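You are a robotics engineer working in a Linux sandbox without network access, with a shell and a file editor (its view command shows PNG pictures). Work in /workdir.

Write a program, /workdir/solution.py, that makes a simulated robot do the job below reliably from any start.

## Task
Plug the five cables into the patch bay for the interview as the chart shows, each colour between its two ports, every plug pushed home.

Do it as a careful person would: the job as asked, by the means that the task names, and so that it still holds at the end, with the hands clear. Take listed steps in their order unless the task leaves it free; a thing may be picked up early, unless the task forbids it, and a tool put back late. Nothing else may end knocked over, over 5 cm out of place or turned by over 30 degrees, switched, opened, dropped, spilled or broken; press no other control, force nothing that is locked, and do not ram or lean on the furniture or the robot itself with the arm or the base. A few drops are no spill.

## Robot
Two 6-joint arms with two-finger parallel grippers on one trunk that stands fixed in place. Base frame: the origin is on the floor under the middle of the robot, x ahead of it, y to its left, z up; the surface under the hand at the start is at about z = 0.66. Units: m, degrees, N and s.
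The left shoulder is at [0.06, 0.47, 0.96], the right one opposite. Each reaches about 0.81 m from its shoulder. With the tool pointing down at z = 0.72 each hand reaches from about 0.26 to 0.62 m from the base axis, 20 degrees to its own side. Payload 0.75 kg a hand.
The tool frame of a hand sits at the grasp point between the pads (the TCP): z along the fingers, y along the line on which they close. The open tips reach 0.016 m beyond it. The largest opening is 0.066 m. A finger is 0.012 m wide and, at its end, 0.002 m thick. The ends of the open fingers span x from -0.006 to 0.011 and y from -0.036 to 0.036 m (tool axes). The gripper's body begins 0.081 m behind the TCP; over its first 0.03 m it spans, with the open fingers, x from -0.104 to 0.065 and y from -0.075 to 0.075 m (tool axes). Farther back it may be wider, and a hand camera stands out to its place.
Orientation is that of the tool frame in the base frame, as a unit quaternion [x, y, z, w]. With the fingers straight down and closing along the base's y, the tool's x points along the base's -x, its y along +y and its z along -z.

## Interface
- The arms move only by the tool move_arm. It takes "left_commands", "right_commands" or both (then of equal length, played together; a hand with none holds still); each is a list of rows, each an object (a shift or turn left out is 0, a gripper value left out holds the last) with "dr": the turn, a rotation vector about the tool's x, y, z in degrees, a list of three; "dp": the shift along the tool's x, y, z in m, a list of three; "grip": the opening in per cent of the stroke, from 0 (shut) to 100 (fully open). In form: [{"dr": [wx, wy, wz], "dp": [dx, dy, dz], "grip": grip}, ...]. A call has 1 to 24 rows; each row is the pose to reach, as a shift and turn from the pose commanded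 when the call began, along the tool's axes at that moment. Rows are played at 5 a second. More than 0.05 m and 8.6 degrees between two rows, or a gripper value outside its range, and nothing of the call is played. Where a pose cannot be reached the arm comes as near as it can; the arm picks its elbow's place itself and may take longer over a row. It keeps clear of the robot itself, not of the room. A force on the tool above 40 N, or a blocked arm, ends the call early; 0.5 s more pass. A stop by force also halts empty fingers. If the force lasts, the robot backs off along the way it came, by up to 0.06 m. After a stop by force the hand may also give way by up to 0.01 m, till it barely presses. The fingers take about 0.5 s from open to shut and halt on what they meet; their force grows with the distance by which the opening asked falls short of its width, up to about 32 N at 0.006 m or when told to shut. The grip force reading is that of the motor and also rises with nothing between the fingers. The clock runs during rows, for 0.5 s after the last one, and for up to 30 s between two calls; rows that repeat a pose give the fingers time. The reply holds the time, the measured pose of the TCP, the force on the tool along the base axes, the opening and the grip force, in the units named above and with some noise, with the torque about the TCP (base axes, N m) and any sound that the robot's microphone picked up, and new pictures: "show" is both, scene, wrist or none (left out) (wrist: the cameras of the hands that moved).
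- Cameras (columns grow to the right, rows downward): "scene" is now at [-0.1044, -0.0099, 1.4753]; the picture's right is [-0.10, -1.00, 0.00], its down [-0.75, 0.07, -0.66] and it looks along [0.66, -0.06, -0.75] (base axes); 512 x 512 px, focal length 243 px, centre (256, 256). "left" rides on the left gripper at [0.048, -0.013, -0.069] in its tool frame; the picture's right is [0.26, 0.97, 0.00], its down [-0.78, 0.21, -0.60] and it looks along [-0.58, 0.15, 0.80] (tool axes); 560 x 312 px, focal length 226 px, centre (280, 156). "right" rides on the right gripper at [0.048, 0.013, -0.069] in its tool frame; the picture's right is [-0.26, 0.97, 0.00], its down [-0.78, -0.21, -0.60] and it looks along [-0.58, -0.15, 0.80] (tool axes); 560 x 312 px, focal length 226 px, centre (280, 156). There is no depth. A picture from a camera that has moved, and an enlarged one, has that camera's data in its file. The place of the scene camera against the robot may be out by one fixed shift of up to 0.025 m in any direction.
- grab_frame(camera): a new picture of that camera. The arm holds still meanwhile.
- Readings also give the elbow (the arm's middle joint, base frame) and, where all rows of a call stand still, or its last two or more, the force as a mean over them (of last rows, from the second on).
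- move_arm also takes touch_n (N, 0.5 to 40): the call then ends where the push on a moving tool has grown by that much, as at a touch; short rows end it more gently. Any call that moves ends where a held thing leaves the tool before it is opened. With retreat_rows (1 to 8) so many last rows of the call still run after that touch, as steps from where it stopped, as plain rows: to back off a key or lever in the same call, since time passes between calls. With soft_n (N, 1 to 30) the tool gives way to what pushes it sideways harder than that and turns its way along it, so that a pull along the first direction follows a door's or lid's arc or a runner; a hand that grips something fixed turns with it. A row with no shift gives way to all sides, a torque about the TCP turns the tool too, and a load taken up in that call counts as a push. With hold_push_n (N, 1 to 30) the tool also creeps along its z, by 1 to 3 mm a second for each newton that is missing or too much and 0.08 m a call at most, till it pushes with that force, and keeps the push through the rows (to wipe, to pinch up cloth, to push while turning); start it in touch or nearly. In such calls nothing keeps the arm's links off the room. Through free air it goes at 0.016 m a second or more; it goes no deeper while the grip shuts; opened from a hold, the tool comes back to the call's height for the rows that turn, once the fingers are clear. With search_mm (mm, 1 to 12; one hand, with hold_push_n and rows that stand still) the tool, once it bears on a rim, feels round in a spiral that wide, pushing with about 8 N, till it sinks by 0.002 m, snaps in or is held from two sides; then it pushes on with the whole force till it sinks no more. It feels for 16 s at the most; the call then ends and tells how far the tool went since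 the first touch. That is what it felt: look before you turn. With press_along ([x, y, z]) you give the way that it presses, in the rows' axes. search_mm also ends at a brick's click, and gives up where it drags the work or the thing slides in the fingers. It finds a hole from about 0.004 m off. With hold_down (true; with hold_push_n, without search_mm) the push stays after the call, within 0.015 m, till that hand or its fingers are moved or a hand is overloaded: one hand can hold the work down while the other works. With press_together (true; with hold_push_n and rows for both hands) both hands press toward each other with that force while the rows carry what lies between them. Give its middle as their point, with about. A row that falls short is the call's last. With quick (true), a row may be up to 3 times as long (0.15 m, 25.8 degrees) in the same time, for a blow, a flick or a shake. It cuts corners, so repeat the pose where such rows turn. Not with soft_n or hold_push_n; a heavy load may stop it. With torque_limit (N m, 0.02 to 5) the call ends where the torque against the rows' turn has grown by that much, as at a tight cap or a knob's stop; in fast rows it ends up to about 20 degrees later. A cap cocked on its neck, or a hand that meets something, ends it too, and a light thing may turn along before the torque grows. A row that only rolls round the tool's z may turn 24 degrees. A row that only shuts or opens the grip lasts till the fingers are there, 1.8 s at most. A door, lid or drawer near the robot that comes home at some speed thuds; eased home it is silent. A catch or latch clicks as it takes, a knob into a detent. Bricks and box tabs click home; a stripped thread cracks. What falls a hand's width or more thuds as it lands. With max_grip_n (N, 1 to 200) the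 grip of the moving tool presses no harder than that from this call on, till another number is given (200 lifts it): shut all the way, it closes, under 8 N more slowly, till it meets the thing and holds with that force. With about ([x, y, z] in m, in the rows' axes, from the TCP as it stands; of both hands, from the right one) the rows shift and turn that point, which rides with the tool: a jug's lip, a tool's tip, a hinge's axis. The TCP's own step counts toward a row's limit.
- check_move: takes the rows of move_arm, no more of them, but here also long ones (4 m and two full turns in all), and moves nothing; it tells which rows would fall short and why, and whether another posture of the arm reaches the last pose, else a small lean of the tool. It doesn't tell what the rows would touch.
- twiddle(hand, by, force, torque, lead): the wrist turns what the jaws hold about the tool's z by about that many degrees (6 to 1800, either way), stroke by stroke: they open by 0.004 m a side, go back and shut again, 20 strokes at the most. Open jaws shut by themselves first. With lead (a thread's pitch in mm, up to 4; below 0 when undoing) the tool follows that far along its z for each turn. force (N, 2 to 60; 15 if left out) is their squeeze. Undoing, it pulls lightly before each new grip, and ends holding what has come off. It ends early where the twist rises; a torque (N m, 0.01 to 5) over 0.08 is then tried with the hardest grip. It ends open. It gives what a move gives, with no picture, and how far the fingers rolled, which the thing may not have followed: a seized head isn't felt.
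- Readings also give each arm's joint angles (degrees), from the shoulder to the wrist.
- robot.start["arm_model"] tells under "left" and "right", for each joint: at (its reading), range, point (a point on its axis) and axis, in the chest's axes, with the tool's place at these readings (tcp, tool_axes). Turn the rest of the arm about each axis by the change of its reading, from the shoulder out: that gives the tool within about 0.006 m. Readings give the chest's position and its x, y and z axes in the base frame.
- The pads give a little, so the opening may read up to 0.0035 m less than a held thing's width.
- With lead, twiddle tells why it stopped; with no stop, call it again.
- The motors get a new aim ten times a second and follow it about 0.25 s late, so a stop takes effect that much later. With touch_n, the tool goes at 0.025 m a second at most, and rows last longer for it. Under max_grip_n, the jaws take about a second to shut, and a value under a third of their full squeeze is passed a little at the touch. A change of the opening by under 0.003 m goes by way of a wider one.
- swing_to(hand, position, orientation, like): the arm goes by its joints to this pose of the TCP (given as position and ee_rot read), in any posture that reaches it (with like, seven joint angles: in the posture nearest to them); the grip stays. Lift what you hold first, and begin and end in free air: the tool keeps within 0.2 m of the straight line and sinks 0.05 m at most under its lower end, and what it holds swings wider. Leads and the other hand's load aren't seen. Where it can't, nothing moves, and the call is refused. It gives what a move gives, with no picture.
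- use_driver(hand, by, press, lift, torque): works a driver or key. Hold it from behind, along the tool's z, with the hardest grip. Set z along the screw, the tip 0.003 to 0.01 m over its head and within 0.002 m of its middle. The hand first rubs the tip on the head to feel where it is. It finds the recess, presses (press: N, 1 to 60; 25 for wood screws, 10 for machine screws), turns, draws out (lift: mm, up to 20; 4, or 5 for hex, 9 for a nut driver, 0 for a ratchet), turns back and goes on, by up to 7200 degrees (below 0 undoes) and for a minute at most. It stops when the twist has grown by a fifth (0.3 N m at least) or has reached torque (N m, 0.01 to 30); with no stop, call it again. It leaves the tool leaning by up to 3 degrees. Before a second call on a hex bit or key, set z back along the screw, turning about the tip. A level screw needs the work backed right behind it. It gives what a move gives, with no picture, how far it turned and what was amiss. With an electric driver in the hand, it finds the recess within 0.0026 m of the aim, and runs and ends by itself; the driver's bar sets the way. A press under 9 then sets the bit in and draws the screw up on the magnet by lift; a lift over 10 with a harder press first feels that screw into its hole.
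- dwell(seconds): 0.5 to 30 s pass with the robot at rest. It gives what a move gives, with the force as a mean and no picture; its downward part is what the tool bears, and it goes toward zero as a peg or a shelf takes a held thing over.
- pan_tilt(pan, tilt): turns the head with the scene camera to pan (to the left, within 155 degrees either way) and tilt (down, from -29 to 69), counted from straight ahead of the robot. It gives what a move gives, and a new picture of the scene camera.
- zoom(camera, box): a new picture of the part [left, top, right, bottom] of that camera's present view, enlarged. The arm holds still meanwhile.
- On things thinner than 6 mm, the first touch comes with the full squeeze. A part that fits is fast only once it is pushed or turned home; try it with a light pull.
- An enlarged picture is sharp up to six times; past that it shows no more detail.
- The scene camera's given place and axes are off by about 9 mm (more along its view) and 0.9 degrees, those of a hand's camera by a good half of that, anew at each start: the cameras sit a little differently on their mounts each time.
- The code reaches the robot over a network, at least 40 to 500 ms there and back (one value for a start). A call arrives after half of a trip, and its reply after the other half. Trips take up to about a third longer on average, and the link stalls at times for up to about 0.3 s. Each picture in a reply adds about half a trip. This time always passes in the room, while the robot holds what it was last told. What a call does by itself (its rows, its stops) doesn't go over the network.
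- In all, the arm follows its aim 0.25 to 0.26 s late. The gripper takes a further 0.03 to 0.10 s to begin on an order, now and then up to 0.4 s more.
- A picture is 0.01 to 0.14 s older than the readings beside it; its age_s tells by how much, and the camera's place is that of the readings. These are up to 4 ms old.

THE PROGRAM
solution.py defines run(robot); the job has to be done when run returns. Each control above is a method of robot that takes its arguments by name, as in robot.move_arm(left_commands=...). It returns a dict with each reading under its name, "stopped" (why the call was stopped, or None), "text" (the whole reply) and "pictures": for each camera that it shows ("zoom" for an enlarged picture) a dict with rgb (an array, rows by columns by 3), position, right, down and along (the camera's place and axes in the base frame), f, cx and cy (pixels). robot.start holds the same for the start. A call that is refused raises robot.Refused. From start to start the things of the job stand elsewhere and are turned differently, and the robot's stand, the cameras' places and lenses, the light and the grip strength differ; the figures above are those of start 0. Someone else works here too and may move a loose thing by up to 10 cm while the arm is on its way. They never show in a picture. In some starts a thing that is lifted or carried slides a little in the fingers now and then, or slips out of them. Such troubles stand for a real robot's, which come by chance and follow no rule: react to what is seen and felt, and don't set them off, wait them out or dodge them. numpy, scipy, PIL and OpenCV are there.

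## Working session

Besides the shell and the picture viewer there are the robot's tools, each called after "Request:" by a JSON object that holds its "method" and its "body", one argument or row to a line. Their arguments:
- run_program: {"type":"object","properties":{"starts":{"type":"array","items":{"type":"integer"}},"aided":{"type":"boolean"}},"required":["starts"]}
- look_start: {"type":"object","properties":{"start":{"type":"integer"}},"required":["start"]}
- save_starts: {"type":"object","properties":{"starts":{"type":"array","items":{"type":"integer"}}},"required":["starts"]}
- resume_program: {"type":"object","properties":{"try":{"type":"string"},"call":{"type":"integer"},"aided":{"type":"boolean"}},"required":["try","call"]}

Start 0 reads:
t: 0.0
left_position: [0.3372, 0.1017, 1.0287]
left_ee_rot: [0.001, 1.0, 0.006, -0.005]
left_ft_force: [-0.7, -0.6, -0.3]
left_torque: [-0.02, -0.01, -0.01]
left_grip_width: 0.0661
left_gripper_force: 0.1
left_joint angles: [53.0, 21.3, 0.0, 66.7, 0.1, 93.0, 52.8]
left_elbow: [0.159, 0.3391, 1.2179]
right_position: [0.372, -0.1866, 0.9775]
right_ee_rot: [-0.003, 1.0, -0.004, -0.006]
right_ft_force: [-0.2, -0.2, 0.5]
right_torque: [0.01, -0.03, -0.01]
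right_grip_width: 0.0661
right_gripper_force: 0.1
right_joint angles: [42.2, 14.0, 0.0, 87.4, 0.1, 79.5, 41.9]
right_elbow: [0.1571, -0.3821, 1.237]
chest position: [0.0002, 0.0001, 0.9599]
chest axes: [[1.0, 0.0, 0.0], [0.0, 1.0, 0.0], [0.0, 0.0, 1.0]]
head pan, tilt: [-5.5, 48.8]
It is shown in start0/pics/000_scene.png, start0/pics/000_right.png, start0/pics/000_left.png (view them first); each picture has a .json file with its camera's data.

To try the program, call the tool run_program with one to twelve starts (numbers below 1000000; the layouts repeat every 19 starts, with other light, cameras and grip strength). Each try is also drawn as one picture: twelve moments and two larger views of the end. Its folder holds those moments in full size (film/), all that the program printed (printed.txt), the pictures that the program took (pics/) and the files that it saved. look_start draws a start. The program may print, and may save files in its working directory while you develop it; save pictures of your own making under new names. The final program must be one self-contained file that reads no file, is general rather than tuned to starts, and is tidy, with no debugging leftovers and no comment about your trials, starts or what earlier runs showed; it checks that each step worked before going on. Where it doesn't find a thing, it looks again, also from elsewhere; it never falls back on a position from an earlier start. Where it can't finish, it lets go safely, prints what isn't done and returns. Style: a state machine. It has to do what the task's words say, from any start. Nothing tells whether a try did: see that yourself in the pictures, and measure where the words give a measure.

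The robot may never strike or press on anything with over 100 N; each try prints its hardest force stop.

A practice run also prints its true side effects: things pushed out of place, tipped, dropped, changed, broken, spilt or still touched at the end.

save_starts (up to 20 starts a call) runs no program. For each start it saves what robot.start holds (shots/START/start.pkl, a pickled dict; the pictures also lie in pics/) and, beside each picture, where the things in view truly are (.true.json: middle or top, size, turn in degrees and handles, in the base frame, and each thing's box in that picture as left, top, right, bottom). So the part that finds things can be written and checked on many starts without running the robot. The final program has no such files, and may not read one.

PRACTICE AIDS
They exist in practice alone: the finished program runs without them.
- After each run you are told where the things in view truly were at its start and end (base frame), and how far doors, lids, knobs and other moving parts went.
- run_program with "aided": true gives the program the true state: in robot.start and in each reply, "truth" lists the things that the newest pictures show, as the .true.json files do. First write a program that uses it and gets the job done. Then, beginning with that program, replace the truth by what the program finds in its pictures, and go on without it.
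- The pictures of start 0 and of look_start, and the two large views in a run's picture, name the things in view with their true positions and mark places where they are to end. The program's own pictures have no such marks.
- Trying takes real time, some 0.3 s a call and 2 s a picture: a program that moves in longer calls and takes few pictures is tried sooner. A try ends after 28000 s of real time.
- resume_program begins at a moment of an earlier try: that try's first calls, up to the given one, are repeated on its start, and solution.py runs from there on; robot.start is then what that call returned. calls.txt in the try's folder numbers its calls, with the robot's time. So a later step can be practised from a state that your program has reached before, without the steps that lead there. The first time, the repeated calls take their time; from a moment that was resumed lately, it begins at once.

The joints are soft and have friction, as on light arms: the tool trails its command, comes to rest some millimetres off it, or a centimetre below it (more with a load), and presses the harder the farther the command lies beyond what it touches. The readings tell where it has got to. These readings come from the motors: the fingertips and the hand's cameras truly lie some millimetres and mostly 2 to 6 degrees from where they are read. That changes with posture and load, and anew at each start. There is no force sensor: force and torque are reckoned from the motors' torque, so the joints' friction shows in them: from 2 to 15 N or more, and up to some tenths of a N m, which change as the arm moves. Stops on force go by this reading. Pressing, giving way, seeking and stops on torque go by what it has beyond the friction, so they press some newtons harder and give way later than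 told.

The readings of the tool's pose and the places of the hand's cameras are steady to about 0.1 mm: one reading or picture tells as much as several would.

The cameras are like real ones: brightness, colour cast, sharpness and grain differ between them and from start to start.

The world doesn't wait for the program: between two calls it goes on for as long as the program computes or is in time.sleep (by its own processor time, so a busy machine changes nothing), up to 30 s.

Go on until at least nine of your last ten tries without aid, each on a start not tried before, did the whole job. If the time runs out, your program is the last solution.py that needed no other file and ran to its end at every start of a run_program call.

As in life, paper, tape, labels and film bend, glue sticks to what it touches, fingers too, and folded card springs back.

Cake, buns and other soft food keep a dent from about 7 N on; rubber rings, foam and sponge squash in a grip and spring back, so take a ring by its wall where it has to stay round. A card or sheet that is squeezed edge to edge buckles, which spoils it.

```bash
cd /workdir; ls -laR . | head -50; cat start0/pics/*.json; nproc; free -g; python3 -V
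```

```text
.:
total 16
drwxr-xr-x  4 agent agent 4096 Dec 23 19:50 .
drwxr-xr-x 22 root  root  4096 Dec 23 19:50 ..
drwxr-xr-x  2 agent agent 4096 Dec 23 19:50 pics
drwxr-xr-x  3 agent agent 4096 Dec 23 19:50 start0

./pics:
total 8
drwxr-xr-x 2 agent agent 4096 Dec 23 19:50 .
drwxr-xr-x 4 agent agent 4096 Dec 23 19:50 ..

./start0:
total 12
drwxr-xr-x 3 agent agent 4096 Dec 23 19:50 .
drwxr-xr-x 4 agent agent 4096 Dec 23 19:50 ..
drwxr-xr-x 2 agent agent 4096 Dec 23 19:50 pics

./start0/pics:
total 928
drwxr-xr-x 2 agent agent   4096 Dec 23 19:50 .
drwxr-xr-x 3 agent agent   4096 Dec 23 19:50 ..
-rw-r--r-- 1 agent agent    198 Jan  1  1970 000_left.json
-rw-r--r-- 1 agent agent 294683 Jan  1  1970 000_left.png
-rw-r--r-- 1 agent agent    200 Jan  1  1970 000_right.json
-rw-r--r-- 1 agent agent 238592 Jan  1  1970 000_right.png
-rw-r--r-- 1 agent agent    199 Jan  1  1970 000_scene.json
-rw-r--r-- 1 agent agent 389854 Jan  1  1970 000_scene.png
{"position": [0.2903, 0.0883, 1.0994], "right": [-0.2543, 0.9671, 0.0134], "down": [0.7824, 0.1975, 0.5907], "along": [0.5686, 0.1607, -0.8068], "f": 226.2, "cx": 280.0, "cy": 156.0, "age_s": 0.037}{"position": [0.3255, -0.1728, 1.048], "right": [0.2512, 0.9679, -0.0126], "down": [0.7842, -0.1957, 0.5889], "along": [0.5674, -0.1578, -0.8082], "f": 226.2, "cx": 280.0, "cy": 156.0, "age_s": 0.036}{"position": [-0.1044, -0.0099, 1.4753], "right": [-0.0963, -0.9954, 0.0], "down": [-0.7486, 0.0724, -0.659], "along": [0.656, -0.0634, -0.7521], "f": 242.9, "cx": 256.0, "cy": 256.0, "age_s": 0.026}2
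               total        used        free      shared  buff/cache   available
Mem:               3           0           3           0           0           3
Swap:              0           0           0
Python 3.13.15
```

View /workdir/start0/pics/000_scene.png

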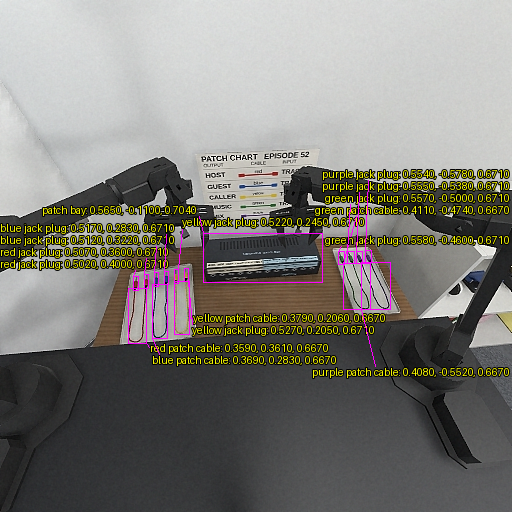

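View /workdir/start0/pics/000_right.png

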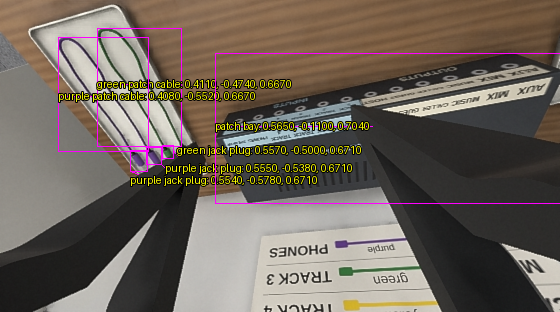

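View /workdir/start0/pics/000_left.png

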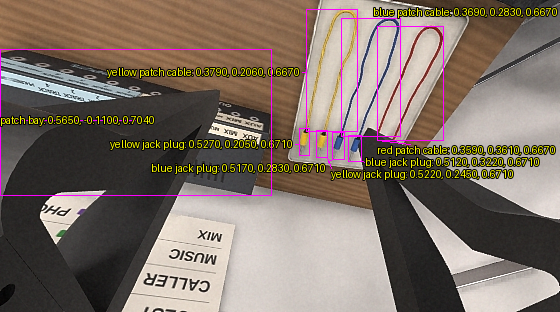

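Request:
{"method": "save_starts", "body": {
  "starts": [0,1,2,3,4,5,6,7,8,9,10,11,12,13,14,15,16,17,18]
}}

```text
shots/0: start.pkl, pics/000_scene.true.json, pics/000_right.true.json, pics/000_left.true.json
shots/1: start.pkl, pics/000_scene.true.json, pics/000_right.true.json, pics/000_left.true.json
shots/2: start.pkl, pics/000_scene.true.json, pics/000_right.true.json, pics/000_left.true.json
shots/3: start.pkl, pics/000_scene.true.json, pics/000_right.true.json, pics/000_left.true.json
shots/4: start.pkl, pics/000_scene.true.json, pics/000_right.true.json, pics/000_left.true.json
shots/5: start.pkl, pics/000_scene.true.json, pics/000_right.true.json, pics/000_left.true.json
shots/6: start.pkl, pics/000_scene.true.json, pics/000_right.true.json, pics/000_left.true.json
shots/7: start.pkl, pics/000_scene.true.json, pics/000_right.true.json, pics/000_left.true.json
shots/8: start.pkl, pics/000_scene.true.json, pics/000_right.true.json, pics/000_left.true.json
shots/9: start.pkl, pics/000_scene.true.json, pics/000_right.true.json, pics/000_left.true.json
shots/10: start.pkl, pics/000_scene.true.json, pics/000_right.true.json, pics/000_left.true.json
shots/11: start.pkl, pics/000_scene.true.json, pics/000_right.true.json, pics/000_left.true.json
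shots/12: start.pkl, pics/000_scene.true.json, pics/000_right.true.json, pics/000_left.true.json
shots/13: start.pkl, pics/000_scene.true.json, pics/000_right.true.json, pics/000_left.true.json
shots/14: start.pkl, pics/000_scene.true.json, pics/000_right.true.json, pics/000_left.true.json
shots/15: start.pkl, pics/000_scene.true.json, pics/000_right.true.json, pics/000_left.true.json
shots/16: start.pkl, pics/000_scene.true.json, pics/000_right.true.json, pics/000_left.true.json
shots/17: start.pkl, pics/000_scene.true.json, pics/000_right.true.json, pics/000_left.true.json
shots/18: start.pkl, pics/000_scene.true.json, pics/000_right.true.json, pics/000_left.true.json
```

Request:
{"method": "look_start", "body": {
  "start": 1
}}

```text
t: 0.0
left_position: [0.3923, 0.1396, 0.9445]
left_ee_rot: [0.002, 1.0, 0.007, -0.006]
left_ft_force: [0.1, 0.0, 0.1]
left_torque: [-0.04, 0.0, 0.02]
left_grip_width: 0.066
left_gripper_force: 0.1
left_joint angles: [44.9, 24.6, 0.0, 77.6, 0.0, 78.8, 44.6]
left_elbow: [0.1871, 0.3439, 1.208]
right_position: [0.3708, -0.1909, 0.953]
right_ee_rot: [-0.002, 1.0, -0.004, -0.004]
right_ft_force: [-0.5, -0.2, 0.0]
right_torque: [-0.02, 0.01, -0.01]
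right_grip_width: 0.066
right_gripper_force: 0.0
right_joint angles: [42.0, 14.4, 0.0, 91.7, 0.0, 74.7, 41.7]
right_elbow: [0.1581, -0.3821, 1.2361]
chest position: [0.0001, -0.0001, 0.9599]
chest axes: [[1.0, 0.0, 0.0], [0.0, 1.0, 0.0], [0.0, 0.0, 1.0]]
head pan, tilt: [-8.7, 46.2]
pictures: runs/002_start1/pics/000_scene.png, runs/002_start1/pics/000_right.png, runs/002_start1/pics/000_left.png
```

```bash
cd /workdir; ls shots/0 shots/0/pics; cat shots/0/pics/000_scene.true.json; echo; python3 -c "
import pickle
d=pickle.load(open('shots/0/start.pkl','rb'))
for k,v in d.items():
    if k=='pictures':
        for c,p in v.items(): print(c,{a:(b.shape if hasattr(b,'shape') and len(b.shape)==3 else b) for a,b in p.items()})
    else: print(k,':',v)
"; pip list 2>/dev/null; which gcc g++ cc; fc-list | head -30
```

```text
shots/0:
pics
start.pkl

shots/0/pics:
000_left.json
000_left.png
000_left.true.json
000_right.json
000_right.png
000_right.true.json
000_scene.json
000_scene.png
000_scene.true.json
{"time_s": 0.0, "things": [{"name": "red patch cable", "centre": [0.359, 0.361, 0.667], "corners": [[0.469, 0.395, 0.671], [0.265, 0.366, 0.666], [0.263, 0.33, 0.666], [0.474, 0.356, 0.671]], "top_z": 0.671, "box": [128, 288, 146, 343]}, {"name": "red jack plug", "centre": [0.502, 0.4, 0.671], "size": [0.014, 0.014, 0.07], "yaw": -83.0, "tilt": 90, "foot_top_z": [0.664, 0.678], "box": [133, 276, 138, 290]}, {"name": "red jack plug", "centre": [0.507, 0.36, 0.671], "size": [0.014, 0.014, 0.07], "yaw": -83.0, "tilt": 90, "foot_top_z": [0.664, 0.678], "box": [144, 274, 148, 288]}, {"name": "blue patch cable", "centre": [0.369, 0.283, 0.667], "corners": [[0.479, 0.318, 0.671], [0.269, 0.282, 0.666], [0.274, 0.254, 0.666], [0.484, 0.278, 0.671]], "top_z": 0.671, "box": [152, 284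, 167, 338]}, {"name": "blue jack plug", "centre": [0.512, 0.322, 0.671], "size": [0.014, 0.014, 0.07], "yaw": -83.0, "tilt": 90, "foot_top_z": [0.664, 0.678], "box": [154, 272, 158, 286]}, {"name": "blue jack plug", "centre": [0.517, 0.283, 0.671], "size": [0.014, 0.014, 0.07], "yaw": -83.0, "tilt": 90, "foot_top_z": [0.664, 0.678], "box": [164, 271, 168, 284]}, {"name": "yellow patch cable", "centre": [0.379, 0.206, 0.667], "corners": [[0.489, 0.241, 0.671], [0.28, 0.21, 0.666], [0.282, 0.182, 0.666], [0.494, 0.201, 0.671]], "top_z": 0.671, "box": [174, 281, 189, 334]}, {"name": "yellow jack plug", "centre": [0.522, 0.245, 0.671], "size": [0.014, 0.014, 0.07], "yaw": -83.0, "tilt": 90, "foot_top_z": [0.664, 0.678], "box": [174, 269, 178, 283]}, {"name": "yellow jack plug", "centre": [0.527, 0.205, 0.671], "size": [0.014, 0.014, 0.07], "yaw": -83.0, "tilt": 90, "foot_top_z": [0.664, 0.678], "box": [184, 268, 188, 281]}, {"name": "green patch cable", "centre": [0.411, -0.474, 0.667], "corners": [[0.316, -0.455, 0.666], [0.314, -0.486, 0.666], [0.524, -0.499, 0.671], [0.525, -0.459, 0.671]], "top_z": 0.671, "box": [343, 263, 370, 309]}, {"name": "green jack plug", "centre": [0.558, -0.46, 0.671], "size": [0.014, 0.014, 0.07], "yaw": -92.0, "tilt": 90, "foot_top_z": [0.664, 0.678], "box": [338, 251, 344, 264]}, {"name": "green jack plug", "centre": [0.557, -0.5, 0.671], "size": [0.014, 0.014, 0.07], "yaw": -92.0, "tilt": 90, "foot_top_z": [0.664, 0.678], "box": [347, 251, 354, 263]}, {"name": "purple patch cable", "centre": [0.408, -0.552, 0.667], "corners": [[0.311, -0.531, 0.666], [0.308, -0.559, 0.666], [0.521, -0.576, 0.671], [0.522, -0.537, 0.671]], "top_z": 0.671, "box": [361, 262, 390, 309]}, {"name": "purple jack plug", "centre": [0.555, -0.538, 0.671], "size": [0.014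, 0.014, 0.07], "yaw": -92.0, "tilt": 90, "foot_top_z": [0.664, 0.678], "box": [356, 251, 362, 263]}, {"name": "purple jack plug", "centre": [0.554, -0.578, 0.671], "size": [0.014, 0.014, 0.07], "yaw": -92.0, "tilt": 90, "foot_top_z": [0.664, 0.678], "box": [365, 250, 371, 262]}, {"name": "patch bay", "centre": [0.565, -0.11, 0.704], "size": [0.46, 0.16, 0.088], "yaw": -90.0, "tilt": 0, "foot_top_z": [0.66, 0.748], "box": [203, 233, 322, 282]}]}
stopped : None
text : t: 0.0
left_position: [0.3372, 0.1017, 1.0287]
left_ee_rot: [0.001, 1.0, 0.006, -0.005]
left_ft_force: [-0.7, -0.6, -0.3]
left_torque: [-0.02, -0.01, -0.01]
left_grip_width: 0.0661
left_gripper_force: 0.1
left_joint angles: [53.0, 21.3, 0.0, 66.7, 0.1, 93.0, 52.8]
left_elbow: [0.159, 0.3391, 1.2179]
right_position: [0.372, -0.1866, 0.9775]
right_ee_rot: [-0.003, 1.0, -0.004, -0.006]
right_ft_force: [-0.2, -0.2, 0.5]
right_torque: [0.01, -0.03, -0.01]
right_grip_width: 0.0661
right_gripper_force: 0.1
right_joint angles: [42.2, 14.0, 0.0, 87.4, 0.1, 79.5, 41.9]
right_elbow: [0.1571, -0.3821, 1.237]
chest position: [0.0002, 0.0001, 0.9599]
chest axes: [[1.0, 0.0, 0.0], [0.0, 1.0, 0.0], [0.0, 0.0, 1.0]]
head pan, tilt: [-5.5, 48.8]
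t : 0.0
left_position : [0.3372, 0.1017, 1.0287]
left_ee_rot : [0.001, 1.0, 0.006, -0.005]
left_ft_force : [-0.7, -0.6, -0.3]
left_torque : [-0.02, -0.01, -0.01]
left_grip_width : 0.0661
left_gripper_force : 0.1
left_joint angles : [53.0, 21.3, 0.0, 66.7, 0.1, 93.0, 52.8]
left_elbow : [0.159, 0.3391, 1.2179]
right_position : [0.372, -0.1866, 0.9775]
right_ee_rot : [-0.003, 1.0, -0.004, -0.006]
right_ft_force : [-0.2, -0.2, 0.5]
right_torque : [0.01, -0.03, -0.01]
right_grip_width : 0.0661
right_gripper_force : 0.1
right_joint angles : [42.2, 14.0, 0.0, 87.4, 0.1, 79.5, 41.9]
right_elbow : [0.1571, -0.3821, 1.237]
chest position : [0.0002, 0.0001, 0.9599]
chest axes : [[1.0, 0.0, 0.0], [0.0, 1.0, 0.0], [0.0, 0.0, 1.0]]
head pan, tilt : [-5.5, 48.8]
scene {'position': array([-0.1044, -0.0099,  1.4753]), 'right': array([-0.0963, -0.9954,  0.    ]), 'down': array([-0.7486,  0.0724, -0.659 ]), 'along': array([ 0.656 , -0.0634, -0.7521]), 'f': 242.9, 'cx': 256.0, 'cy': 256.0, 'age_s': 0.026, 'rgb': (512, 512, 3)}
right {'position': array([ 0.3255, -0.1728,  1.048 ]), 'right': array([ 0.2512,  0.9679, -0.0126]), 'down': array([ 0.7842, -0.1957,  0.5889]), 'along': array([ 0.5674, -0.1578, -0.8082]), 'f': 226.2, 'cx': 280.0, 'cy': 156.0, 'age_s': 0.036, 'rgb': (312, 560, 3)}
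left {'position': array([0.2903, 0.0883, 1.0994]), 'right': array([-0.2543,  0.9671,  0.0134]), 'down': array([0.7824, 0.1975, 0.5907]), 'along': array([ 0.5686,  0.1607, -0.8068]), 'f': 226.2, 'cx': 280.0, 'cy': 156.0, 'age_s': 0.037, 'rgb': (312, 560, 3)}
arm_model : {'left': {'at': [52.99, 21.31, 0.0, 66.67, 0.13, 92.95, 52.8], 'range': [[-175.0, 175.0], [-104.0, 70.0], [0.0, 0.0], [2.0, 178.0], [-175.0, 175.0], [-105.0, 126.0], [-175.0, 175.0]], 'point': [[0.06, 0.47, -0.0481], [0.06, 0.47, 0.0], [0.06, 0.47, 0.0], [0.159, 0.3387, 0.2579], [0.2793, 0.179, 0.2649], [0.3395, 0.0992, 0.2685], [0.3383, 0.1004, 0.1637]], 'axis': [[0.0, 0.0, -1.0], [0.7985, 0.602, 0.0], [0.0, 0.0, 0.0], [0.7985, 0.602, 0.0], [-0.6016, 0.798, -0.0354], [0.7986, 0.6019, -0.0023], [0.0116, -0.0115, 0.9999]], 'slides': [False, False, False, False, False, False, False], 'tcp': [0.3373, 0.1015, 0.0687], 'tool_axes': [[-0.9999, 0.0026, 0.0108], [0.0027, 0.9999, 0.0114], [-0.0108, 0.0115, -0.9999]]}, 'right': {'at': [42.18, 14.04, 0.0, 87.36, 0.12, 79.55, 41.86], 'range': [[-175.0, 175.0], [-104.0, 70.0], [0.0, 0.0], [2.0, 178.0], [-175.0, 175.0], [-105.0, 126.0], [-175.0, 175.0]], 'point': [[0.06, -0.47, -0.048], [0.06, -0.47, 0.0], [0.06, -0.47, 0.0], [0.1567, -0.3823, 0.2766], [0.302, -0.2507, 0.2371], [0.3747, -0.1849, 0.2173], [0.3732, -0.1859, 0.1126]], 'axis': [[0.0, 0.0, 1.0], [-0.6715, 0.741, 0.0], [0.0, 0.0, 0.0], [-0.6715, 0.741, 0.0], [0.7264, 0.6583, -0.1976], [-0.6712, 0.7413, 0.002], [-0.0136, -0.0096, -0.9999]], 'slides': [False, False, False, False, False, False, False], 'tcp': [0.372, -0.1868, 0.0176], 'tool_axes': [[-0.9999, -0.0044, 0.0128], [-0.0046, 0.9999, -0.0095], [-0.0128, -0.0096, -0.9999]]}}which: no gcc in (/usr/local/sbin:/usr/local/bin:/usr/sbin:/usr/bin:/sbin:/bin)
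which: no g++ in (/usr/local/sbin:/usr/local/bin:/usr/sbin:/usr/bin:/sbin:/bin)
which: no cc in (/usr/local/sbin:/usr/local/bin:/usr/sbin:/usr/bin:/sbin:/bin)
bash: fc-list: command not found
```

View /workdir/runs/002_start1/pics/000_scene.png

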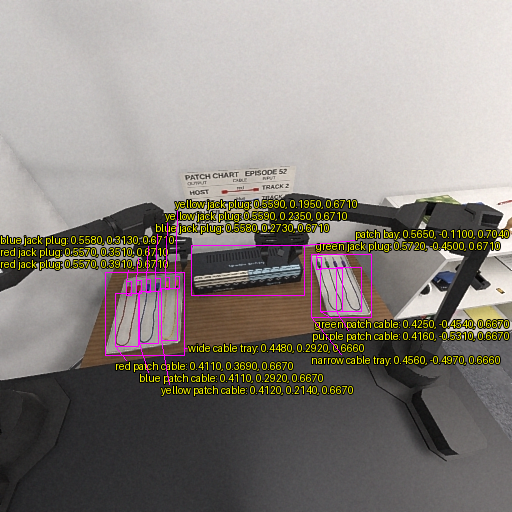

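```bash
cd /workdir; python3 -c "
import json,pickle,numpy as np
from PIL import Image
ims=[]
for s in range(19):
    T={}
    for c in ['scene','left','right']:
        for t in json.load(open(f'shots/{s}/pics/000_{c}.true.json'))['things']:
            T[(t['name'],tuple(t['centre']))]=t
    d=pickle.load(open(f'shots/{s}/start.pkl','rb'))
    print(s, d['head pan, tilt'], d['pictures']['scene']['position'], d['pictures']['scene']['f'],d['pictures']['left']['f'], d['left_position'],d['right_position'],d['chest position'])
    for k,t in T.items():
        if 'cable' in k[0] and 'tray' not in k[0]: continue
        print('    ',k[0],t['centre'],t.get('yaw'),t.get('size') if 'plug' not in k[0] else '')
    ims.append(d['pictures']['scene']['rgb'][100:400,70:450])
ims.append(ims[0]*0)
Image.fromarray(np.vstack([np.hstack(ims[i*4:i*4+4]) for i in range(5)])).save('m.png')
"
cat > solution.py <<'E'
def run(robot):
    print(dir(robot))
    r=robot.zoom(camera='scene',box=[180,130,330,280])
    print(r['text']); print({k:v for k,v in r['pictures']['zoom'].items() if k!='rgb'}, r['pictures']['zoom']['rgb'].shape)
    r=robot.zoom(camera='scene',box=[195,220,265,290])
    r=robot.zoom(camera='scene',box=[255,220,325,290])
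    r=robot.zoom(camera='scene',box=[115,255,205,345])
    r=robot.zoom(camera='left',box=[280,100,400,180])
    print(r['text']); print({k:v for k,v in r['pictures']['zoom'].items() if k!='rgb'}, r['pictures']['zoom']['rgb'].shape)
    r=robot.zoom(camera='right',box=[210,50,400,170])
    r=robot.grab_frame(camera='scene')
    print(r.get('truth'))
E
```

```text
0 [-5.5, 48.8] [-0.1044 -0.0099  1.4753] 242.9 226.2 [0.3372, 0.1017, 1.0287] [0.372, -0.1866, 0.9775] [0.0002, 0.0001, 0.9599]
     red jack plug [0.502, 0.4, 0.671] -83.0 
     red jack plug [0.507, 0.36, 0.671] -83.0 
     blue jack plug [0.512, 0.322, 0.671] -83.0 
     blue jack plug [0.517, 0.283, 0.671] -83.0 
     yellow jack plug [0.522, 0.245, 0.671] -83.0 
     yellow jack plug [0.527, 0.205, 0.671] -83.0 
     green jack plug [0.558, -0.46, 0.671] -92.0 
     green jack plug [0.557, -0.5, 0.671] -92.0 
     purple jack plug [0.555, -0.538, 0.671] -92.0 
     purple jack plug [0.554, -0.578, 0.671] -92.0 
     patch bay [0.565, -0.11, 0.704] -90.0 [0.46, 0.16, 0.088]
1 [-8.7, 46.2] [-0.1018 -0.016   1.48  ] 231.3 226.2 [0.3923, 0.1396, 0.9445] [0.3708, -0.1909, 0.953] [0.0001, -0.0001, 0.9599]
     red jack plug [0.557, 0.391, 0.671] -89.0 
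     red jack plug [0.557, 0.351, 0.671] -89.0 
     blue jack plug [0.558, 0.313, 0.671] -89.0 
     blue jack plug [0.558, 0.273, 0.671] -89.0 
     yellow jack plug [0.559, 0.235, 0.671] -89.0 
     yellow jack plug [0.559, 0.195, 0.671] -89.0 
     green jack plug [0.572, -0.45, 0.671] -96.0 
     wide cable tray [0.448, 0.292, 0.666] -89.0 [0.25, 0.33, 0.012]
     patch bay [0.565, -0.11, 0.704] -90.0 [0.46, 0.16, 0.088]
     narrow cable tray [0.456, -0.497, 0.666] -96.0 [0.17, 0.33, 0.012]
2 [-9.4, 54.2] [-0.1133 -0.0155  1.4659] 222.6 226.2 [0.3394, 0.0943, 1.031] [0.3806, -0.1692, 0.9434] [-0.0001, 0.0002, 0.9602]
     red jack plug [0.551, 0.377, 0.671] -98.0 
     red jack plug [0.546, 0.337, 0.671] -98.0 
     blue jack plug [0.54, 0.299, 0.671] -98.0 
     blue jack plug [0.535, 0.26, 0.671] -98.0 
     yellow jack plug [0.53, 0.222, 0.671] -98.0 
     yellow jack plug [0.524, 0.182, 0.671] -98.0 
     green jack plug [0.539, -0.463, 0.671] -98.0 
     green jack plug [0.534, -0.503, 0.671] -98.0 
     purple jack plug [0.529, -0.54, 0.671] -98.0 
     purple jack plug [0.523, -0.58, 0.671] -98.0 
     patch bay [0.565, -0.11, 0.704] -90.0 [0.46, 0.16, 0.088]
3 [-4.6, 61.9] [-0.125  -0.0065  1.454 ] 256.7 226.2 [0.3304, 0.1244, 0.9899] [0.3839, -0.1615, 0.9455] [0.0, 0.0, 0.9601]
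     red jack plug [0.488, 0.41, 0.671] -81.0 
     red jack plug [0.495, 0.37, 0.671] -81.0 
     blue jack plug [0.501, 0.333, 0.671] -81.0 
     blue jack plug [0.508, 0.293, 0.671] -81.0 
     yellow jack plug [0.514, 0.256, 0.671] -81.0 
     yellow jack plug [0.52, 0.216, 0.671] -81.0 
     green jack plug [0.598, -0.434, 0.671] -81.0 
     green jack plug [0.604, -0.474, 0.671] -81.0 
     purple jack plug [0.609, -0.511, 0.671] -81.0 
     purple jack plug [0.615, -0.551, 0.671] -81.0 
     patch bay [0.565, -0.11, 0.704] -90.0 [0.46, 0.16, 0.088]
4 [-2.6, 55.1] [-0.1135 -0.0042  1.4645] 213.5 226.2 [0.3435, 0.078, 0.9967] [0.4495, -0.299, 1.0116] [-0.0001, 0.0, 0.9599]
     red jack plug [0.506, 0.414, 0.671] -83.0 
     red jack plug [0.511, 0.374, 0.671] -83.0 
     blue jack plug [0.516, 0.336, 0.671] -83.0 
     blue jack plug [0.521, 0.297, 0.671] -83.0 
     yellow jack plug [0.526, 0.259, 0.671] -83.0 
     yellow jack plug [0.531, 0.219, 0.671] -83.0 
     green jack plug [0.505, -0.412, 0.671] -90.0 
     green jack plug [0.505, -0.452, 0.671] -90.0 
     purple jack plug [0.505, -0.49, 0.671] -90.0 
     purple jack plug [0.504, -0.53, 0.671] -90.0 
     patch bay [0.565, -0.11, 0.704] -90.0 [0.46, 0.16, 0.088]
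5 [-4.2, 63.7] [-0.1282 -0.0058  1.4515] 231.9 226.2 [0.3283, 0.1295, 0.9972] [0.3855, -0.2547, 0.9865] [-0.0002, -0.0002, 0.9602]
     red jack plug [0.502, 0.396, 0.671] -99.0 
     red jack plug [0.496, 0.357, 0.671] -99.0 
     blue jack plug [0.49, 0.319, 0.671] -99.0 
     blue jack plug [0.484, 0.28, 0.671] -99.0 
     yellow jack plug [0.478, 0.242, 0.671] -99.0 
     yellow jack plug [0.472, 0.202, 0.671] -99.0 
     green jack plug [0.511, -0.441, 0.671] -95.0 
     green jack plug [0.508, -0.481, 0.671] -95.0 
     purple jack plug [0.504, -0.519, 0.671] -95.0 
     purple jack plug [0.5, -0.559, 0.671] -95.0 
     patch bay [0.515, -0.11, 0.704] -90.0 [0.46, 0.16, 0.088]
6 [-6.2, 60.1] [-0.1221 -0.0092  1.4567] 201.4 226.2 [0.3877, 0.151, 0.929] [0.3922, -0.1394, 0.9754] [-0.0, 0.0001, 0.96]
     red jack plug [0.558, 0.38, 0.671] -92.0 
     blue jack plug [0.557, 0.342, 0.671] -92.0 
     blue jack plug [0.555, 0.302, 0.671] -92.0 
     yellow jack plug [0.554, 0.264, 0.671] -92.0 
     yellow jack plug [0.553, 0.224, 0.671] -92.0 
     green jack plug [0.55, -0.405, 0.671] -85.0 
     green jack plug [0.554, -0.445, 0.671] -85.0 
     purple jack plug [0.557, -0.482, 0.671] -85.0 
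     purple jack plug [0.561, -0.522, 0.671] -85.0 
     patch bay [0.515, -0.06, 0.704] -90.0 [0.46, 0.16, 0.088]
     wide cable tray [0.446, 0.326, 0.666] -92.0 [0.25, 0.33, 0.012]
7 [-7.7, 49.3] [-0.1055 -0.0136  1.4745] 209.5 226.2 [0.3266, 0.1324, 1.035] [0.3578, -0.2153, 1.0317] [-0.0, -0.0001, 0.9601]
     red jack plug [0.477, 0.37, 0.671] -91.0 
     red jack plug [0.476, 0.33, 0.671] -91.0 
     blue jack plug [0.476, 0.292, 0.671] -91.0 
     blue jack plug [0.476, 0.252, 0.671] -91.0 
     yellow jack plug [0.475, 0.214, 0.671] -91.0 
     yellow jack plug [0.475, 0.174, 0.671] -91.0 
     green jack plug [0.47, -0.448, 0.671] -101.0 
     green jack plug [0.462, -0.487, 0.671] -101.0 
     purple jack plug [0.454, -0.524, 0.671] -101.0 
     purple jack plug [0.446, -0.564, 0.671] -101.0 
     patch bay [0.515, -0.11, 0.704] -90.0 [0.46, 0.16, 0.088]
8 [-6.2, 52.6] [-0.1101 -0.0105  1.4687] 237.0 226.2 [0.3402, 0.0933, 1.0039] [0.3676, -0.1973, 1.0187] [-0.0, -0.0001, 0.9599]
     red jack plug [0.562, 0.418, 0.671] -87.0 
     red jack plug [0.564, 0.378, 0.671] -87.0 
     blue jack plug [0.566, 0.34, 0.671] -87.0 
     blue jack plug [0.569, 0.3, 0.671] -87.0 
     yellow jack plug [0.571, 0.262, 0.671] -87.0 
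     yellow jack plug [0.573, 0.222, 0.671] -87.0 
     green jack plug [0.578, -0.402, 0.671] -88.0 
     green jack plug [0.579, -0.442, 0.671] -88.0 
     purple jack plug [0.58, -0.48, 0.671] -88.0 
     patch bay [0.565, -0.11, 0.704] -90.0 [0.46, 0.16, 0.088]
     wide cable tray [0.458, 0.314, 0.666] -87.0 [0.25, 0.33, 0.012]
9 [-4.0, 57.2] [-0.1171 -0.0062  1.4611] 256.0 226.2 [0.3902, 0.1454, 0.9601] [0.4151, -0.1968, 0.9639] [0.0, -0.0, 0.96]
     red jack plug [0.46, 0.425, 0.671] -87.0 
     red jack plug [0.463, 0.385, 0.671] -87.0 
     blue jack plug [0.465, 0.347, 0.671] -87.0 
     blue jack plug [0.467, 0.307, 0.671] -87.0 
     yellow jack plug [0.469, 0.269, 0.671] -87.0 
     yellow jack plug [0.471, 0.229, 0.671] -87.0 
     green jack plug [0.482, -0.37, 0.671] -89.0 
     green jack plug [0.483, -0.41, 0.671] -89.0 
     purple jack plug [0.483, -0.448, 0.671] -89.0 
     purple jack plug [0.484, -0.488, 0.671] -89.0 
     patch bay [0.515, -0.06, 0.704] -90.0 [0.46, 0.16, 0.088]
10 [-2.6, 59.9] [-0.1215 -0.0039  1.4569] 214.2 226.2 [0.4035, 0.1014, 0.947] [0.415, -0.2082, 0.9587] [-0.0002, -0.0001, 0.9599]
     red jack plug [0.514, 0.416, 0.671] -80.0 
     red jack plug [0.52, 0.376, 0.671] -80.0 
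     blue jack plug [0.527, 0.339, 0.671] -80.0 
     blue jack plug [0.533, 0.299, 0.671] -80.0 
     yellow jack plug [0.54, 0.262, 0.671] -80.0 
     yellow jack plug [0.546, 0.222, 0.671] -80.0 
     green jack plug [0.53, -0.401, 0.671] -79.0 
     green jack plug [0.537, -0.44, 0.671] -79.0 
     purple jack plug [0.544, -0.477, 0.671] -79.0 
     purple jack plug [0.552, -0.517, 0.671] -79.0 
     patch bay [0.565, -0.11, 0.704] -90.0 [0.46, 0.16, 0.088]
11 [1.8, 48.5] [-0.1036  0.0032  1.4759] 209.5 226.2 [0.3543, 0.2202, 0.9503] [0.2839, -0.0441, 0.9071] [0.0, -0.0001, 0.9601]
     red jack plug [0.48, 0.509, 0.671] -88.0 
     red jack plug [0.481, 0.469, 0.671] -88.0 
     blue jack plug [0.482, 0.431, 0.671] -88.0 
     blue jack plug [0.483, 0.391, 0.671] -88.0 
     yellow jack plug [0.485, 0.353, 0.671] -88.0 
     yellow jack plug [0.486, 0.313, 0.671] -88.0 
     purple jack plug [0.549, -0.428, 0.671] -102.0 
     purple jack plug [0.541, -0.468, 0.671] -102.0 
     patch bay [0.515, -0.01, 0.704] -90.0 [0.46, 0.16, 0.088]
     wide cable tray [0.373, 0.408, 0.666] -88.0 [0.25, 0.33, 0.012]
     narrow cable tray [0.446, -0.387, 0.666] -102.0 [0.17, 0.33, 0.012]
12 [-8.0, 50.5] [-0.1075 -0.014   1.4723] 262.8 226.2 [0.3369, 0.1042, 0.987] [0.3702, -0.192, 1.025] [0.0001, -0.0001, 0.96]
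     red jack plug [0.482, 0.361, 0.671] -92.0 
     red jack plug [0.48, 0.321, 0.671] -92.0 
     blue jack plug [0.479, 0.283, 0.671] -92.0 
     blue jack plug [0.478, 0.243, 0.671] -92.0 
     yellow jack plug [0.476, 0.205, 0.671] -92.0 
     yellow jack plug [0.475, 0.165, 0.671] -92.0 
     green jack plug [0.471, -0.452, 0.671] -97.0 
     green jack plug [0.466, -0.492, 0.671] -97.0 
     purple jack plug [0.461, -0.529, 0.671] -97.0 
     purple jack plug [0.456, -0.569, 0.671] -97.0 
     patch bay [0.515, -0.11, 0.704] -90.0 [0.46, 0.16, 0.088]
13 [2.4, 62.6] [-0.1261  0.0035  1.453 ] 210.3 226.2 [0.4819, 0.3582, 0.9534] [0.3453, -0.0716, 0.9815] [-0.0, 0.0001, 0.96]
     red jack plug [0.466, 0.505, 0.671] -83.0 
     red jack plug [0.471, 0.465, 0.671] -83.0 
     blue jack plug [0.475, 0.428, 0.671] -83.0 
     blue jack plug [0.479, 0.388, 0.671] -83.0 
     yellow jack plug [0.484, 0.35, 0.671] -83.0 
     yellow jack plug [0.488, 0.31, 0.671] -83.0 
     purple jack plug [0.554, -0.378, 0.671] -82.0 
     wide cable tray [0.368, 0.395, 0.666] -83.0 [0.25, 0.33, 0.012]
     patch bay [0.515, -0.01, 0.704] -90.0 [0.46, 0.16, 0.088]
14 [-5.6, 62.1] [-0.1254 -0.0079  1.4538] 241.8 226.2 [0.3424, 0.0832, 1.0292] [0.4257, -0.2816, 0.9485] [-0.0, 0.0001, 0.96]
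     red jack plug [0.525, 0.394, 0.671] -99.0 
     red jack plug [0.518, 0.354, 0.671] -99.0 
     blue jack plug [0.512, 0.317, 0.671] -99.0 
     blue jack plug [0.505, 0.277, 0.671] -99.0 
     yellow jack plug [0.499, 0.24, 0.671] -99.0 
     yellow jack plug [0.493, 0.2, 0.671] -99.0 
     green jack plug [0.535, -0.426, 0.671] -84.0 
     green jack plug [0.539, -0.466, 0.671] -84.0 
     purple jack plug [0.543, -0.504, 0.671] -84.0 
     purple jack plug [0.547, -0.544, 0.671] -84.0 
     patch bay [0.565, -0.11, 0.704] -90.0 [0.46, 0.16, 0.088]
15 [-5.3, 60.1] [-0.1219 -0.0078  1.4567] 222.7 226.2 [0.3288, 0.1287, 1.0244] [0.3255, -0.1358, 1.0344] [0.0, 0.0001, 0.9599]
     red jack plug [0.586, 0.365, 0.671] -102.0 
     red jack plug [0.578, 0.326, 0.671] -102.0 
     blue jack plug [0.57, 0.289, 0.671] -102.0 
     blue jack plug [0.562, 0.249, 0.671] -102.0 
     yellow jack plug [0.555, 0.212, 0.671] -102.0 
     yellow jack plug [0.547, 0.173, 0.671] -102.0 
     green jack plug [0.596, -0.398, 0.671] -87.0 
     green jack plug [0.599, -0.438, 0.671] -87.0 
     purple jack plug [0.601, -0.476, 0.671] -87.0 
     patch bay [0.565, -0.11, 0.704] -90.0 [0.46, 0.16, 0.088]
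     wide cable tray [0.458, 0.291, 0.666] -102.0 [0.25, 0.33, 0.012]
16 [-7.3, 54.6] [-0.1134 -0.012   1.4652] 221.2 226.2 [0.3268, 0.133, 1.0025] [0.3206, -0.1477, 1.0327] [0.0, -0.0002, 0.96]
     red jack plug [0.565, 0.428, 0.671] -85.0 
     red jack plug [0.568, 0.388, 0.671] -85.0 
     blue jack plug [0.571, 0.35, 0.671] -85.0 
     blue jack plug [0.575, 0.31, 0.671] -85.0 
     yellow jack plug [0.578, 0.272, 0.671] -85.0 
     yellow jack plug [0.582, 0.232, 0.671] -85.0 
     green jack plug [0.534, -0.487, 0.671] -98.0 
     purple jack plug [0.529, -0.525, 0.671] -98.0 
     purple jack plug [0.524, -0.564, 0.671] -98.0 
     wide cable tray [0.464, 0.321, 0.666] -85.0 [0.25, 0.33, 0.012]
     patch bay [0.565, -0.11, 0.704] -90.0 [0.46, 0.16, 0.088]
17 [-7.6, 63.0] [-0.1274 -0.0106  1.4525] 238.3 226.2 [0.3998, 0.1152, 0.9484] [0.3709, -0.1885, 0.9297] [0.0, 0.0002, 0.9601]
     red jack plug [0.5, 0.358, 0.671] -90.0 
     red jack plug [0.5, 0.318, 0.671] -90.0 
     blue jack plug [0.5, 0.28, 0.671] -90.0 
     blue jack plug [0.5, 0.24, 0.671] -90.0 
     yellow jack plug [0.5, 0.202, 0.671] -90.0 
     yellow jack plug [0.5, 0.162, 0.671] -90.0 
     green jack plug [0.561, -0.41, 0.671] -91.0 
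     green jack plug [0.561, -0.45, 0.671] -91.0 
     purple jack plug [0.56, -0.488, 0.671] -91.0 
     purple jack plug [0.56, -0.528, 0.671] -91.0 
     patch bay [0.565, -0.11, 0.704] -90.0 [0.46, 0.16, 0.088]
18 [-12.3, 64.0] [-0.1303 -0.0167  1.4511] 205.2 226.2 [0.3391, 0.0939, 0.9742] [0.3628, -0.2061, 0.9968] [-0.0001, 0.0001, 0.96]
     red jack plug [0.553, 0.371, 0.671] -91.0 
     red jack plug [0.553, 0.331, 0.671] -91.0 
     blue jack plug [0.552, 0.293, 0.671] -91.0 
     blue jack plug [0.551, 0.253, 0.671] -91.0 
     yellow jack plug [0.55, 0.215, 0.671] -91.0 
     yellow jack plug [0.549, 0.175, 0.671] -91.0 
     green jack plug [0.485, -0.416, 0.671] -83.0 
     green jack plug [0.49, -0.456, 0.671] -83.0 
     purple jack plug [0.494, -0.493, 0.671] -83.0 
     purple jack plug [0.499, -0.533, 0.671] -83.0 
     patch bay [0.515, -0.11, 0.704] -90.0 [0.46, 0.16, 0.088]
```

View /workdir/m.png

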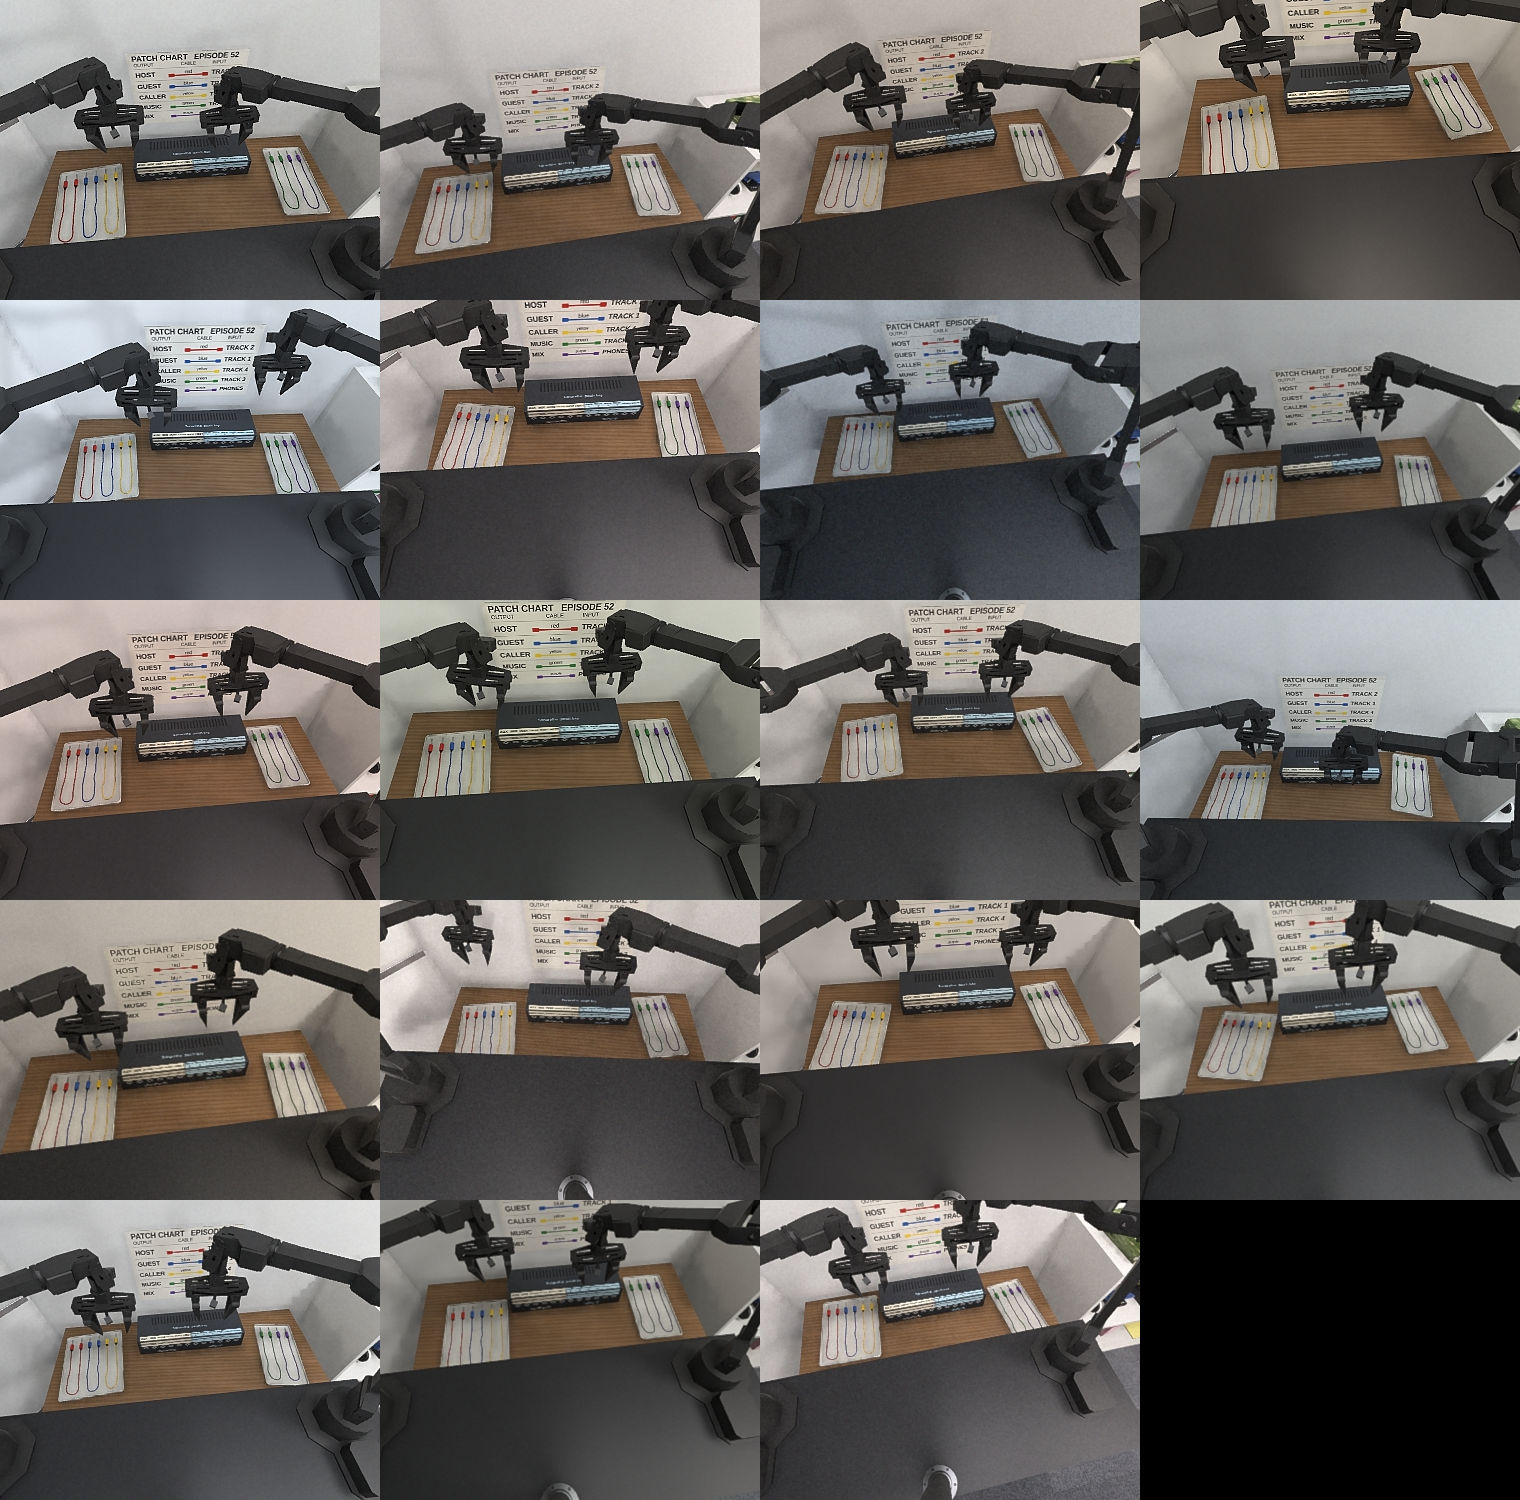

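Request:
{"method": "run_program", "body": {
  "starts": [0],
  "aided": true
}}

```text
start 0: the program ran to its end; ended at 3 s after 7 calls; force stops 0; side effects: none; picture: runs/003_start0/film.png
truly, at the start (base frame, m): red patch cable middle [0.359, 0.361, 0.667]; red jack plug middle [0.502, 0.4, 0.671], turned -83.0 degrees; red jack plug middle [0.507, 0.36, 0.671], turned -83.0 degrees; blue patch cable middle [0.369, 0.283, 0.667]; blue jack plug middle [0.512, 0.322, 0.671], turned -83.0 degrees; blue jack plug middle [0.517, 0.283, 0.671], turned -83.0 degrees; yellow patch cable middle [0.379, 0.206, 0.667]; yellow jack plug middle [0.522, 0.245, 0.671], turned -83.0 degrees; yellow jack plug middle [0.527, 0.205, 0.671], turned -83.0 degrees; green patch cable middle [0.411, -0.474, 0.667]; green jack plug middle [0.558, -0.46, 0.671], turned -92.0 degrees; green jack plug middle [0.557, -0.5, 0.671], turned -92.0 degrees; purple patch cable middle [0.408, -0.552, 0.667]; purple jack plug middle [0.555, -0.538, 0.671], turned -92.0 degrees; purple jack plug middle [0.554, -0.578, 0.671], turned -92.0 degrees; patch bay middle [0.565, -0.11, 0.704], turned -90.0 degrees
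truly, at the end (base frame, m): red patch cable middle [0.359, 0.361, 0.667]; red jack plug middle [0.502, 0.4, 0.671], turned -83.0 degrees; red jack plug middle [0.507, 0.36, 0.671], turned -83.0 degrees; blue patch cable middle [0.369, 0.283, 0.667]; blue jack plug middle [0.512, 0.322, 0.671], turned -83.0 degrees; blue jack plug middle [0.517, 0.283, 0.671], turned -83.0 degrees; yellow patch cable middle [0.379, 0.206, 0.667]; yellow jack plug middle [0.522, 0.245, 0.671], turned -83.0 degrees; yellow jack plug middle [0.527, 0.205, 0.671], turned -83.0 degrees; green patch cable middle [0.411, -0.474, 0.667]; green jack plug middle [0.558, -0.46, 0.671], turned -92.0 degrees; green jack plug middle [0.557, -0.5, 0.671], turned -92.0 degrees; purple patch cable middle [0.408, -0.552, 0.667]; purple jack plug middle [0.555, -0.538, 0.671], turned -92.0 degrees; purple jack plug middle [0.554, -0.578, 0.671], turned -92.0 degrees; patch bay middle [0.565, -0.11, 0.704], turned -90.0 degrees
0.361, 0.667], 'corners': [[0.469, 0.395, 0.671], [0.265, 0.366, 0.666], [0.263, 0.33, 0.666], [0.474, 0.356, 0.671]], 'top_z': 0.671}, {'name': 'red jack plug', 'centre': [0.502, 0.4, 0.671], 'size': [0.014, 0.014, 0.07], 'yaw': -83.0, 'tilt': 90, 'foot_top_z': [0.664, 0.678]}, {'name': 'red jack plug', 'centre': [0.507, 0.36, 0.671], 'size': [0.014, 0.014, 0.07], 'yaw': -83.0, 'tilt': 90, 'foot_top_z': [0.664, 0.678]}, {'name': 'blue patch cable', 'centre': [0.369, 0.283, 0.667], 'corners': [[0.479, 0.318, 0.671], [0.269, 0.282, 0.666], [0.274, 0.254, 0.666], [0.484, 0.278, 0.671]], 'top_z': 0.671}, {'name': 'blue jack plug', 'centre': [0.512, 0.322, 0.671], 'size': [0.014, 0.014, 0.07], 'yaw': -83.0, 'tilt': 90, 'foot_top_z': [0.664, 0.678]}, {'name': 'blue jack plug', 'centre':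 [0.517, 0.283, 0.671], 'size': [0.014, 0.014, 0.07], 'yaw': -83.0, 'tilt': 90, 'foot_top_z': [0.664, 0.678]}, {'name': 'yellow patch cable', 'centre': [0.379, 0.206, 0.667], 'corners': [[0.489, 0.241, 0.671], [0.28, 0.21, 0.666], [0.282, 0.182, 0.666], [0.494, 0.201, 0.671]], 'top_z': 0.671}, {'name': 'yellow jack plug', 'centre': [0.522, 0.245, 0.671], 'size': [0.014, 0.014, 0.07], 'yaw': -83.0, 'tilt': 90, 'foot_top_z': [0.664, 0.678]}, {'name': 'yellow jack plug', 'centre': [0.527, 0.205, 0.671], 'size': [0.014, 0.014, 0.07], 'yaw': -83.0, 'tilt': 90, 'foot_top_z': [0.664, 0.678]}, {'name': 'green patch cable', 'centre': [0.411, -0.474, 0.667], 'corners': [[0.316, -0.455, 0.666], [0.314, -0.486, 0.666], [0.524, -0.499, 0.671], [0.525, -0.459, 0.671]], 'top_z': 0.671}, {'name': 'green jack plug', 'centre': [0.558, -0.46, 0.671], 'size': [0.014, 0.014, 0.07], 'yaw': -92.0, 'tilt': 90, 'foot_top_z': [0.664, 0.678]}, {'name': 'green jack plug', 'centre': [0.557, -0.5, 0.671], 'size': [0.014, 0.014, 0.07], 'yaw': -92.0, 'tilt': 90, 'foot_top_z': [0.664, 0.678]}, {'name': 'purple patch cable', 'centre': [0.408, -0.552, 0.667], 'corners': [[0.311, -0.531, 0.666], [0.308, -0.559, 0.666], [0.521, -0.576, 0.671], [0.522, -0.537, 0.671]], 'top_z': 0.671}, {'name': 'purple jack plug', 'centre': [0.555, -0.538, 0.671], 'size': [0.014, 0.014, 0.07], 'yaw': -92.0, 'tilt': 90, 'foot_top_z': [0.664, 0.678]}, {'name': 'purple jack plug', 'centre': [0.554, -0.578, 0.671], 'size': [0.014, 0.014, 0.07], 'yaw': -92.0, 'tilt': 90, 'foot_top_z': [0.664, 0.678]}, {'name': 'patch bay', 'centre': [0.565, -0.11, 0.704], 'size': [0.46, 0.16, 0.088], 'yaw': -90.0, 'tilt': 0, 'foot_top_z': [0.66, 0.748]}]
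```

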